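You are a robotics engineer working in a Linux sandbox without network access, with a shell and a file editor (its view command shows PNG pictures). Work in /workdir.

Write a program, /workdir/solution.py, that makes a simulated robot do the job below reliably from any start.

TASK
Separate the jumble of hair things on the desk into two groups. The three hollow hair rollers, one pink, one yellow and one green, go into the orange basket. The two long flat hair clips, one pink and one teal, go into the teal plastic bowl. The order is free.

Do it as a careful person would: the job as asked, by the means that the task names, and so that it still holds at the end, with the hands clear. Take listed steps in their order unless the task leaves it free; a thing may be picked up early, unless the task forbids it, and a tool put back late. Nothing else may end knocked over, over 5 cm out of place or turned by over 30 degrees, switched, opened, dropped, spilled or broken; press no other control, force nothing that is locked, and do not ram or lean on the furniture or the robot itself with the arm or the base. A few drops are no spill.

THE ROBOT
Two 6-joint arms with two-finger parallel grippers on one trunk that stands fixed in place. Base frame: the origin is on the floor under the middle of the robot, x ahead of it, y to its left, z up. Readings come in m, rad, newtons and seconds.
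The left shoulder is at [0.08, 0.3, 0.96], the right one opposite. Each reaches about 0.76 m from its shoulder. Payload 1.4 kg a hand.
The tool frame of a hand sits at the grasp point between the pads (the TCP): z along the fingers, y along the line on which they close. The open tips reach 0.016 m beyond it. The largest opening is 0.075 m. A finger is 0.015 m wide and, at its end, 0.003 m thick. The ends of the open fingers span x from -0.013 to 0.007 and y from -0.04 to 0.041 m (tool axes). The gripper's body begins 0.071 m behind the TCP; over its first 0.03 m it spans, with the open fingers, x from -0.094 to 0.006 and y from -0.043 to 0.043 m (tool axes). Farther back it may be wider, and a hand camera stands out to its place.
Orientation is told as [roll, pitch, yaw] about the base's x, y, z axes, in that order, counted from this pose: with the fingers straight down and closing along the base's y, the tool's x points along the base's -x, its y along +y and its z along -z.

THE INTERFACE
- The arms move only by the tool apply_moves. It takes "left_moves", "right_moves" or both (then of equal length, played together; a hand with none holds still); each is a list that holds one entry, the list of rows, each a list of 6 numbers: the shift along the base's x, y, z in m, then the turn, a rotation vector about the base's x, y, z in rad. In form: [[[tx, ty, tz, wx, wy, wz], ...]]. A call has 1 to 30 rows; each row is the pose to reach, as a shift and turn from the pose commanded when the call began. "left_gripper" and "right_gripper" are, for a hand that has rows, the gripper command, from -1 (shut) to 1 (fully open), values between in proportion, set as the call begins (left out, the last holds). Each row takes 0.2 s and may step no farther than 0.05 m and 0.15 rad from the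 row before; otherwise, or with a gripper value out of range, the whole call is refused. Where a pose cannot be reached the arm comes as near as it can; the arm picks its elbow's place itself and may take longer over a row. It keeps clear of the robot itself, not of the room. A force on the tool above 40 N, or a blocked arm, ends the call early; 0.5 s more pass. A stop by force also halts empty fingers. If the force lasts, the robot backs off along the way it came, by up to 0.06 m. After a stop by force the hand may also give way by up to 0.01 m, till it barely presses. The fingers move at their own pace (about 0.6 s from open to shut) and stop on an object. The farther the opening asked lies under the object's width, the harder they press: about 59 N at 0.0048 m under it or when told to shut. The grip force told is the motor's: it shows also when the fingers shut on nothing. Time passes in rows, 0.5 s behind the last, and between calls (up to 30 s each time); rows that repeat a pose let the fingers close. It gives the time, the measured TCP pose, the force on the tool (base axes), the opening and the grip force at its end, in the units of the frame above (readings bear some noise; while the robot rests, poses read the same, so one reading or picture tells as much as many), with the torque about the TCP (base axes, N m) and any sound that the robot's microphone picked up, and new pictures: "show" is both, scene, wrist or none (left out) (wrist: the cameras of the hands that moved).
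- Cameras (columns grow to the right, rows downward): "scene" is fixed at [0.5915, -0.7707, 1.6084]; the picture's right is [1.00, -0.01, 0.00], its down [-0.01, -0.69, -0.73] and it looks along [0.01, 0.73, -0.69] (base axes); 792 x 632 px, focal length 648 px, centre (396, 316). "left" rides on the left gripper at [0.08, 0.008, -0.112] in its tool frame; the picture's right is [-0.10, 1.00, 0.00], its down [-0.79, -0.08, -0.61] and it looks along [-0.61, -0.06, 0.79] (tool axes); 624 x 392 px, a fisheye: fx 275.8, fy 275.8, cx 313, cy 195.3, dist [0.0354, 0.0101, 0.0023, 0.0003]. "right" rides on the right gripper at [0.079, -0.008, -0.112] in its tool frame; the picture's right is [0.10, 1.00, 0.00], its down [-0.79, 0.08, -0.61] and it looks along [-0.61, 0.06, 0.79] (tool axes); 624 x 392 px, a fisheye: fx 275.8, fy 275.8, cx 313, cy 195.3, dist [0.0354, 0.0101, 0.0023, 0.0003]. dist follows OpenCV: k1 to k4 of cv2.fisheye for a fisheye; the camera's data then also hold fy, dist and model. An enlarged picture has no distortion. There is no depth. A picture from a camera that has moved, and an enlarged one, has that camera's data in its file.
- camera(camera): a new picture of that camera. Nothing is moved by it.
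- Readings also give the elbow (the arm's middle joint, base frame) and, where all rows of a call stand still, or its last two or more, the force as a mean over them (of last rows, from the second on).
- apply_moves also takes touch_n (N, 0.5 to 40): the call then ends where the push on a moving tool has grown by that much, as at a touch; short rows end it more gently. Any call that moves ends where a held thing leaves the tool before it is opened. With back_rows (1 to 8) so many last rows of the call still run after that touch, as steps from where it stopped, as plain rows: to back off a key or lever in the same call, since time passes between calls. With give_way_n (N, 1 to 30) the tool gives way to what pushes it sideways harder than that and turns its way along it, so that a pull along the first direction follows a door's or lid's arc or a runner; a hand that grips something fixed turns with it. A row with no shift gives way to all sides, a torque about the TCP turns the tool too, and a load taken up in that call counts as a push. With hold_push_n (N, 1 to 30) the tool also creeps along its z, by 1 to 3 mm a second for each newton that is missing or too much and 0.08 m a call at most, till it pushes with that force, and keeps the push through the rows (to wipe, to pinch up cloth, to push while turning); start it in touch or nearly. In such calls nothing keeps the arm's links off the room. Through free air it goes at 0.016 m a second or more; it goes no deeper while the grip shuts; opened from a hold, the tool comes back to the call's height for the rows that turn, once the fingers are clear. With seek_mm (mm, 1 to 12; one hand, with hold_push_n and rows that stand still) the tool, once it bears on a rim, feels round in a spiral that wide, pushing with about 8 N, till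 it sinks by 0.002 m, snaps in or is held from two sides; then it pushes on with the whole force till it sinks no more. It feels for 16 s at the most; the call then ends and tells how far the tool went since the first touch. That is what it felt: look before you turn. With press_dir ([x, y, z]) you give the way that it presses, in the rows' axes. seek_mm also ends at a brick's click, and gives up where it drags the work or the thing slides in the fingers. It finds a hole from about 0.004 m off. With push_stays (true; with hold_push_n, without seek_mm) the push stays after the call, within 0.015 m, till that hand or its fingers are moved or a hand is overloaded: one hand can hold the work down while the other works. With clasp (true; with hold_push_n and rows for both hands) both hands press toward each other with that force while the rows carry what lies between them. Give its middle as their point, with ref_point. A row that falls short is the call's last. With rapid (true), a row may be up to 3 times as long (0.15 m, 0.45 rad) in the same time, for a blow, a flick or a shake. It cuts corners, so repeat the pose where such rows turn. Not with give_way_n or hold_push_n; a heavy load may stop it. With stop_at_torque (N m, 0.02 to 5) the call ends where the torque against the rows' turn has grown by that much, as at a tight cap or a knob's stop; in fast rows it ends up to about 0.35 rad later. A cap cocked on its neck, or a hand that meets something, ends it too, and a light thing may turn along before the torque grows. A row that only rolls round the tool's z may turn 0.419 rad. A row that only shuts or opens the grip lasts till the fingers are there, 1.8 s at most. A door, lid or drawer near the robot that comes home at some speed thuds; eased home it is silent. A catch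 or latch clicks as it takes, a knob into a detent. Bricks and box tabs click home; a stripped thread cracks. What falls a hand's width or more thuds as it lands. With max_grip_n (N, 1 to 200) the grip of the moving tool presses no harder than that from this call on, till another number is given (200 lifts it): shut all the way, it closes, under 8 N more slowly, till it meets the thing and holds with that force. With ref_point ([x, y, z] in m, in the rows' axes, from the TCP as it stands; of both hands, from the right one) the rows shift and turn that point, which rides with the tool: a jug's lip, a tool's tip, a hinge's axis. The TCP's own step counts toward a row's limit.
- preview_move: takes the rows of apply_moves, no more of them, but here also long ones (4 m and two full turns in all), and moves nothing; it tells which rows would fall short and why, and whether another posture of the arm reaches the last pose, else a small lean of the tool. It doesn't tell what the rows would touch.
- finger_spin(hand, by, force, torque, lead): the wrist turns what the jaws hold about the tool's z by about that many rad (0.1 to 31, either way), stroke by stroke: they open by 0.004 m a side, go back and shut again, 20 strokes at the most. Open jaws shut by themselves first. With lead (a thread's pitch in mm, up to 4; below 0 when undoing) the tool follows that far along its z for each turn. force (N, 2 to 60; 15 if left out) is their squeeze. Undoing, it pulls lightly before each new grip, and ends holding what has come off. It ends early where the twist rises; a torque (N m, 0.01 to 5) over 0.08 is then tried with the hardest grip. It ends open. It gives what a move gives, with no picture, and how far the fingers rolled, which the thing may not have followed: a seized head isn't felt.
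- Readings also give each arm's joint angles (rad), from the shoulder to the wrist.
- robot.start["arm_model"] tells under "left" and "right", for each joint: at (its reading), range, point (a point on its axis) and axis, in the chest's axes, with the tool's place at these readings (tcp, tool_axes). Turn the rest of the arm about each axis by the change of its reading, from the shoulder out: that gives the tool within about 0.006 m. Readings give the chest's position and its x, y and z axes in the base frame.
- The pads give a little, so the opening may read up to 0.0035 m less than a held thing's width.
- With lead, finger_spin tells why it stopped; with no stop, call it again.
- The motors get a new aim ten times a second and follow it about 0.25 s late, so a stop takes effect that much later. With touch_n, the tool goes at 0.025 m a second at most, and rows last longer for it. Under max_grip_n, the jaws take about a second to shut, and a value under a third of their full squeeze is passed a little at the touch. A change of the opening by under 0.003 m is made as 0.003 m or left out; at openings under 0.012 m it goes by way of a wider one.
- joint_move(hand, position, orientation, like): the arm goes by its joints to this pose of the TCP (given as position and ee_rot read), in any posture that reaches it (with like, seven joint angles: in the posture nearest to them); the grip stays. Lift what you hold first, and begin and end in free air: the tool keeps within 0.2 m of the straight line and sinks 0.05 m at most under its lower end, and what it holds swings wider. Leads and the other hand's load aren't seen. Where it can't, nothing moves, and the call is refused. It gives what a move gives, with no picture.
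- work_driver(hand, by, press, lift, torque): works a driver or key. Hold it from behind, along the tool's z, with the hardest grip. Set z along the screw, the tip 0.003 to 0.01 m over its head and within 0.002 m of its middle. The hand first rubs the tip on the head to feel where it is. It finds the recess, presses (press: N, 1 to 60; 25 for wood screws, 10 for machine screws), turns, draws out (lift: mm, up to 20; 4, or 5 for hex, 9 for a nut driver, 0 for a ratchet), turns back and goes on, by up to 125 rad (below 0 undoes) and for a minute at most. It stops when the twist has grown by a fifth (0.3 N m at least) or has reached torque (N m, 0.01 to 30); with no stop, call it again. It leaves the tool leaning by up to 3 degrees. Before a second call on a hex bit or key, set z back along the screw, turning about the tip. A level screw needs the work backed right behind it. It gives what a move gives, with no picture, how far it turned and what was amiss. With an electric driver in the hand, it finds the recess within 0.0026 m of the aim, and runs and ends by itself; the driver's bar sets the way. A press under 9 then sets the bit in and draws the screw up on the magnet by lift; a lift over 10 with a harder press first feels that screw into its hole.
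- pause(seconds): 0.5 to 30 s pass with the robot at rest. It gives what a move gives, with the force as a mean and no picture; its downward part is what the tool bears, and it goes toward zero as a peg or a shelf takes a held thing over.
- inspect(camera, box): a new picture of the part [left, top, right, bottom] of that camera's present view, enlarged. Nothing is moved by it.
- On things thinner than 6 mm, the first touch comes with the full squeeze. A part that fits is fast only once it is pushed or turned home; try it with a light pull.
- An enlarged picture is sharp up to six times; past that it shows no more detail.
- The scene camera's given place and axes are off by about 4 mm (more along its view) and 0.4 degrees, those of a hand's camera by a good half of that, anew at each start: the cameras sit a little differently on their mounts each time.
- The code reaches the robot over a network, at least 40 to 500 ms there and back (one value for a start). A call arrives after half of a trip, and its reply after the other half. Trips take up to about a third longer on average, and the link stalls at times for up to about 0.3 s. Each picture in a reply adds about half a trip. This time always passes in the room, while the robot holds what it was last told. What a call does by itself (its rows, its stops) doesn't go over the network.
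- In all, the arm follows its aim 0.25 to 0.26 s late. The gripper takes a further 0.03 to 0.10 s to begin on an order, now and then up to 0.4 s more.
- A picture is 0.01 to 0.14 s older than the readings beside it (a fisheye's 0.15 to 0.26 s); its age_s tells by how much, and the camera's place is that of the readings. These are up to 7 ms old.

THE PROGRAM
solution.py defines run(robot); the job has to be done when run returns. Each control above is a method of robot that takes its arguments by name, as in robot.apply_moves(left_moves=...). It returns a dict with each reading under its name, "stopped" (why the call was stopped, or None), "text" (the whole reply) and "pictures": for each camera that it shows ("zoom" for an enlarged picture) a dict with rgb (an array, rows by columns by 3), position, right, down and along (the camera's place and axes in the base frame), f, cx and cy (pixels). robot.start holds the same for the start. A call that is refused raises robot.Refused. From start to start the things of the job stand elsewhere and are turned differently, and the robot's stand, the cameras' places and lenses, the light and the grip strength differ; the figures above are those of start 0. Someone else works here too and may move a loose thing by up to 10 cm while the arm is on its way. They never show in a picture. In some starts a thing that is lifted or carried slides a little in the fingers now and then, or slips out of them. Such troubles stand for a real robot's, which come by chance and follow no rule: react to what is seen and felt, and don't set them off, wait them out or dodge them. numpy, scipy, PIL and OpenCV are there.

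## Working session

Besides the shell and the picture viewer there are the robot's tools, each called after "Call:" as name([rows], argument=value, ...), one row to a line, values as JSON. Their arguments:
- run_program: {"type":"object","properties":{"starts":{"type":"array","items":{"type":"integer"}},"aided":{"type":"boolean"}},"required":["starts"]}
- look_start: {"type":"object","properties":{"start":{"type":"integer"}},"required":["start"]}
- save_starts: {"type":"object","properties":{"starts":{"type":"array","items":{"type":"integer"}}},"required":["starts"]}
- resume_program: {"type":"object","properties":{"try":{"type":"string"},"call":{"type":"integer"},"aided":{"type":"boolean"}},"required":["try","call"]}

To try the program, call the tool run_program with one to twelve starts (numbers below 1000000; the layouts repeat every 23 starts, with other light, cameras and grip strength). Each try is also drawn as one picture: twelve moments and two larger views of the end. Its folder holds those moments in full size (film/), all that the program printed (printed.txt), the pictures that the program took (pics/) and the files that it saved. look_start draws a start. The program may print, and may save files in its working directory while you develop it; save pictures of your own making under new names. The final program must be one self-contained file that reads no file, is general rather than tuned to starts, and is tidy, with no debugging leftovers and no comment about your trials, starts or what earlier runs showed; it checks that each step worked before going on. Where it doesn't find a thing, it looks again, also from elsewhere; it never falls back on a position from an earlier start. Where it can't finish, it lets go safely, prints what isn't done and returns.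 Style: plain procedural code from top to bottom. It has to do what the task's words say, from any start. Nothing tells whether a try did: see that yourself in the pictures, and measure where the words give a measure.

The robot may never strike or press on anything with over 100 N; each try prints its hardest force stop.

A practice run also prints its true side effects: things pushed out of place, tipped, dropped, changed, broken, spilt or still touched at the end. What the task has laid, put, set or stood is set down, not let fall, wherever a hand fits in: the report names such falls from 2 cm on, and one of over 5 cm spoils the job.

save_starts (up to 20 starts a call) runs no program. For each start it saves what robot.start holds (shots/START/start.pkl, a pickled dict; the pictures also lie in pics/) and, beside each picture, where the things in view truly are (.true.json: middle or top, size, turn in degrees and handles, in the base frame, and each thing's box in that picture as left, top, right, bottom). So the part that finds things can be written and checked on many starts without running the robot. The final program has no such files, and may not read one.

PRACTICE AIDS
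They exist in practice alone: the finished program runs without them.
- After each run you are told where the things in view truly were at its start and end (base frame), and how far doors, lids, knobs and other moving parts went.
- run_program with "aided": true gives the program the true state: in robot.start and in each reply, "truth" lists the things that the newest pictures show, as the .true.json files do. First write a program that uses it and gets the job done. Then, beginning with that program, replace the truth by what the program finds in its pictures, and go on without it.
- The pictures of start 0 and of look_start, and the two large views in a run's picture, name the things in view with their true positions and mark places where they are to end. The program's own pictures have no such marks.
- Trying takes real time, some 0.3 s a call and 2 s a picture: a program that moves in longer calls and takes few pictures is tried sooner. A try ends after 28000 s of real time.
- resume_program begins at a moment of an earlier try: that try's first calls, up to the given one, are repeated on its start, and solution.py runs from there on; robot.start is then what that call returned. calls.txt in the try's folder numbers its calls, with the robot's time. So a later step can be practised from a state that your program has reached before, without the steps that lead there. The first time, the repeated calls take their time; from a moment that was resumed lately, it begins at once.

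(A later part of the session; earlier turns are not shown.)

View /workdir/dev/m1.png

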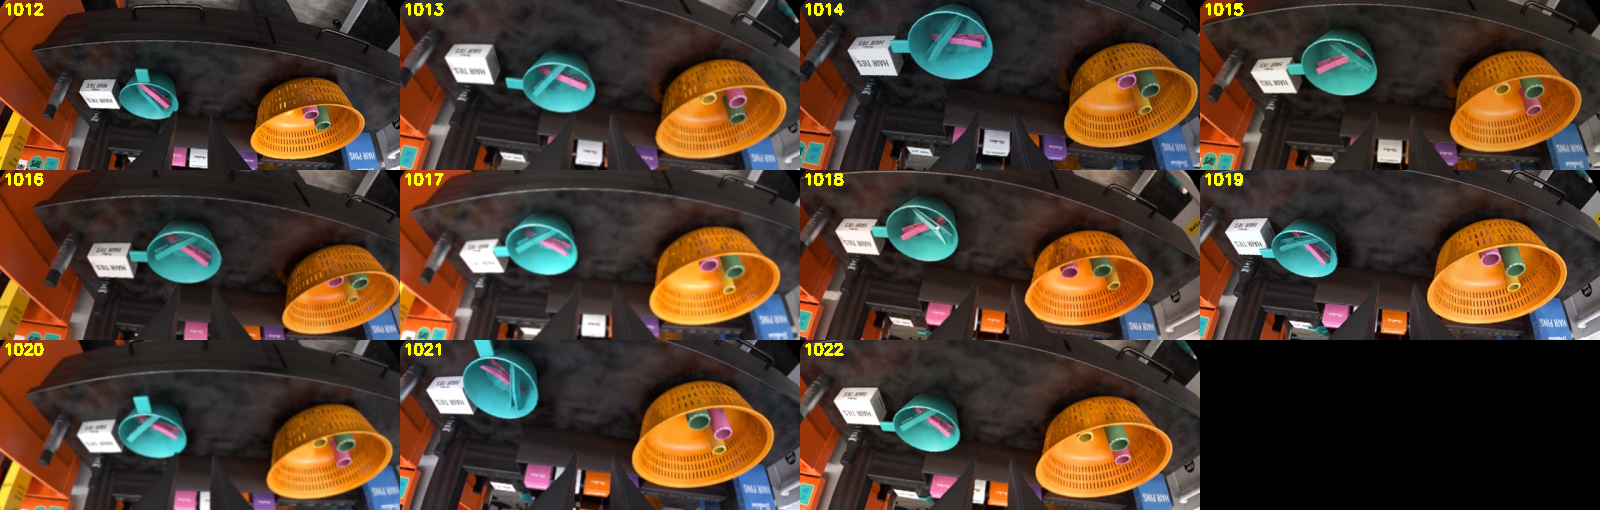

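View /workdir/dev/m2.png

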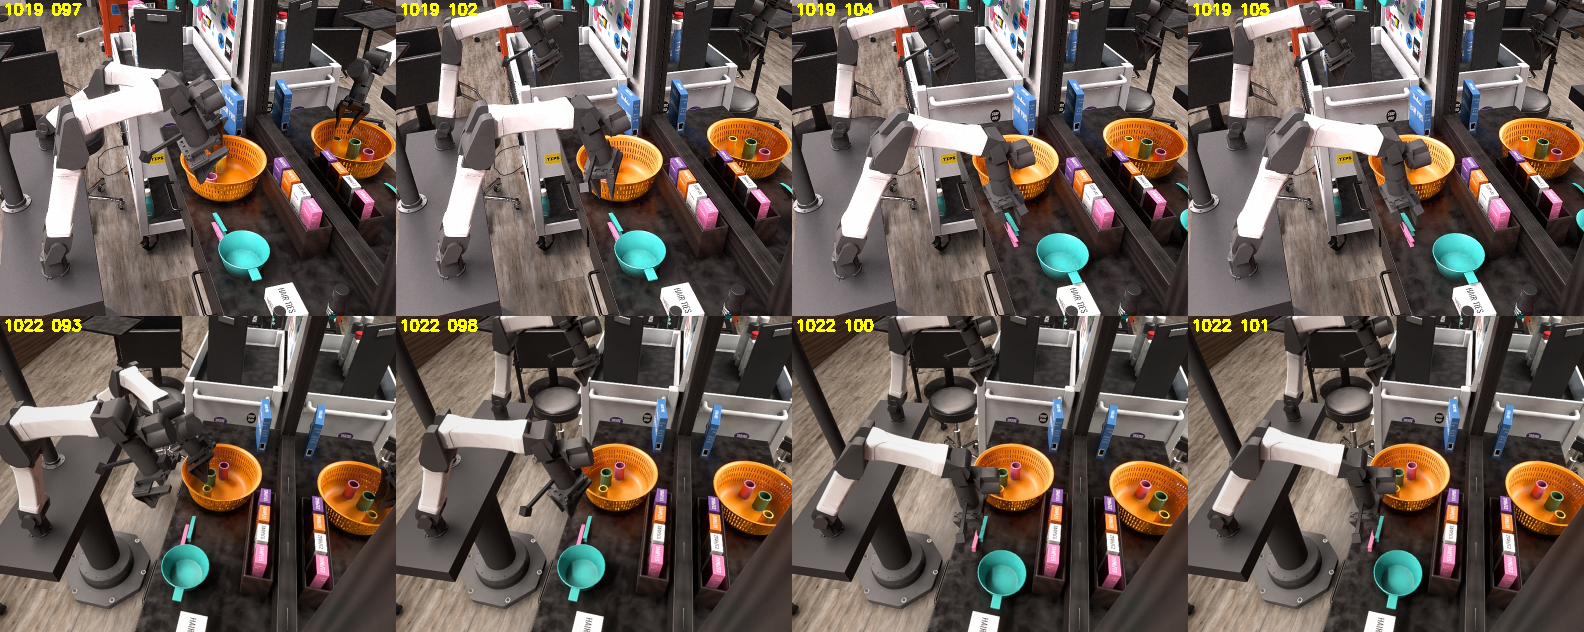

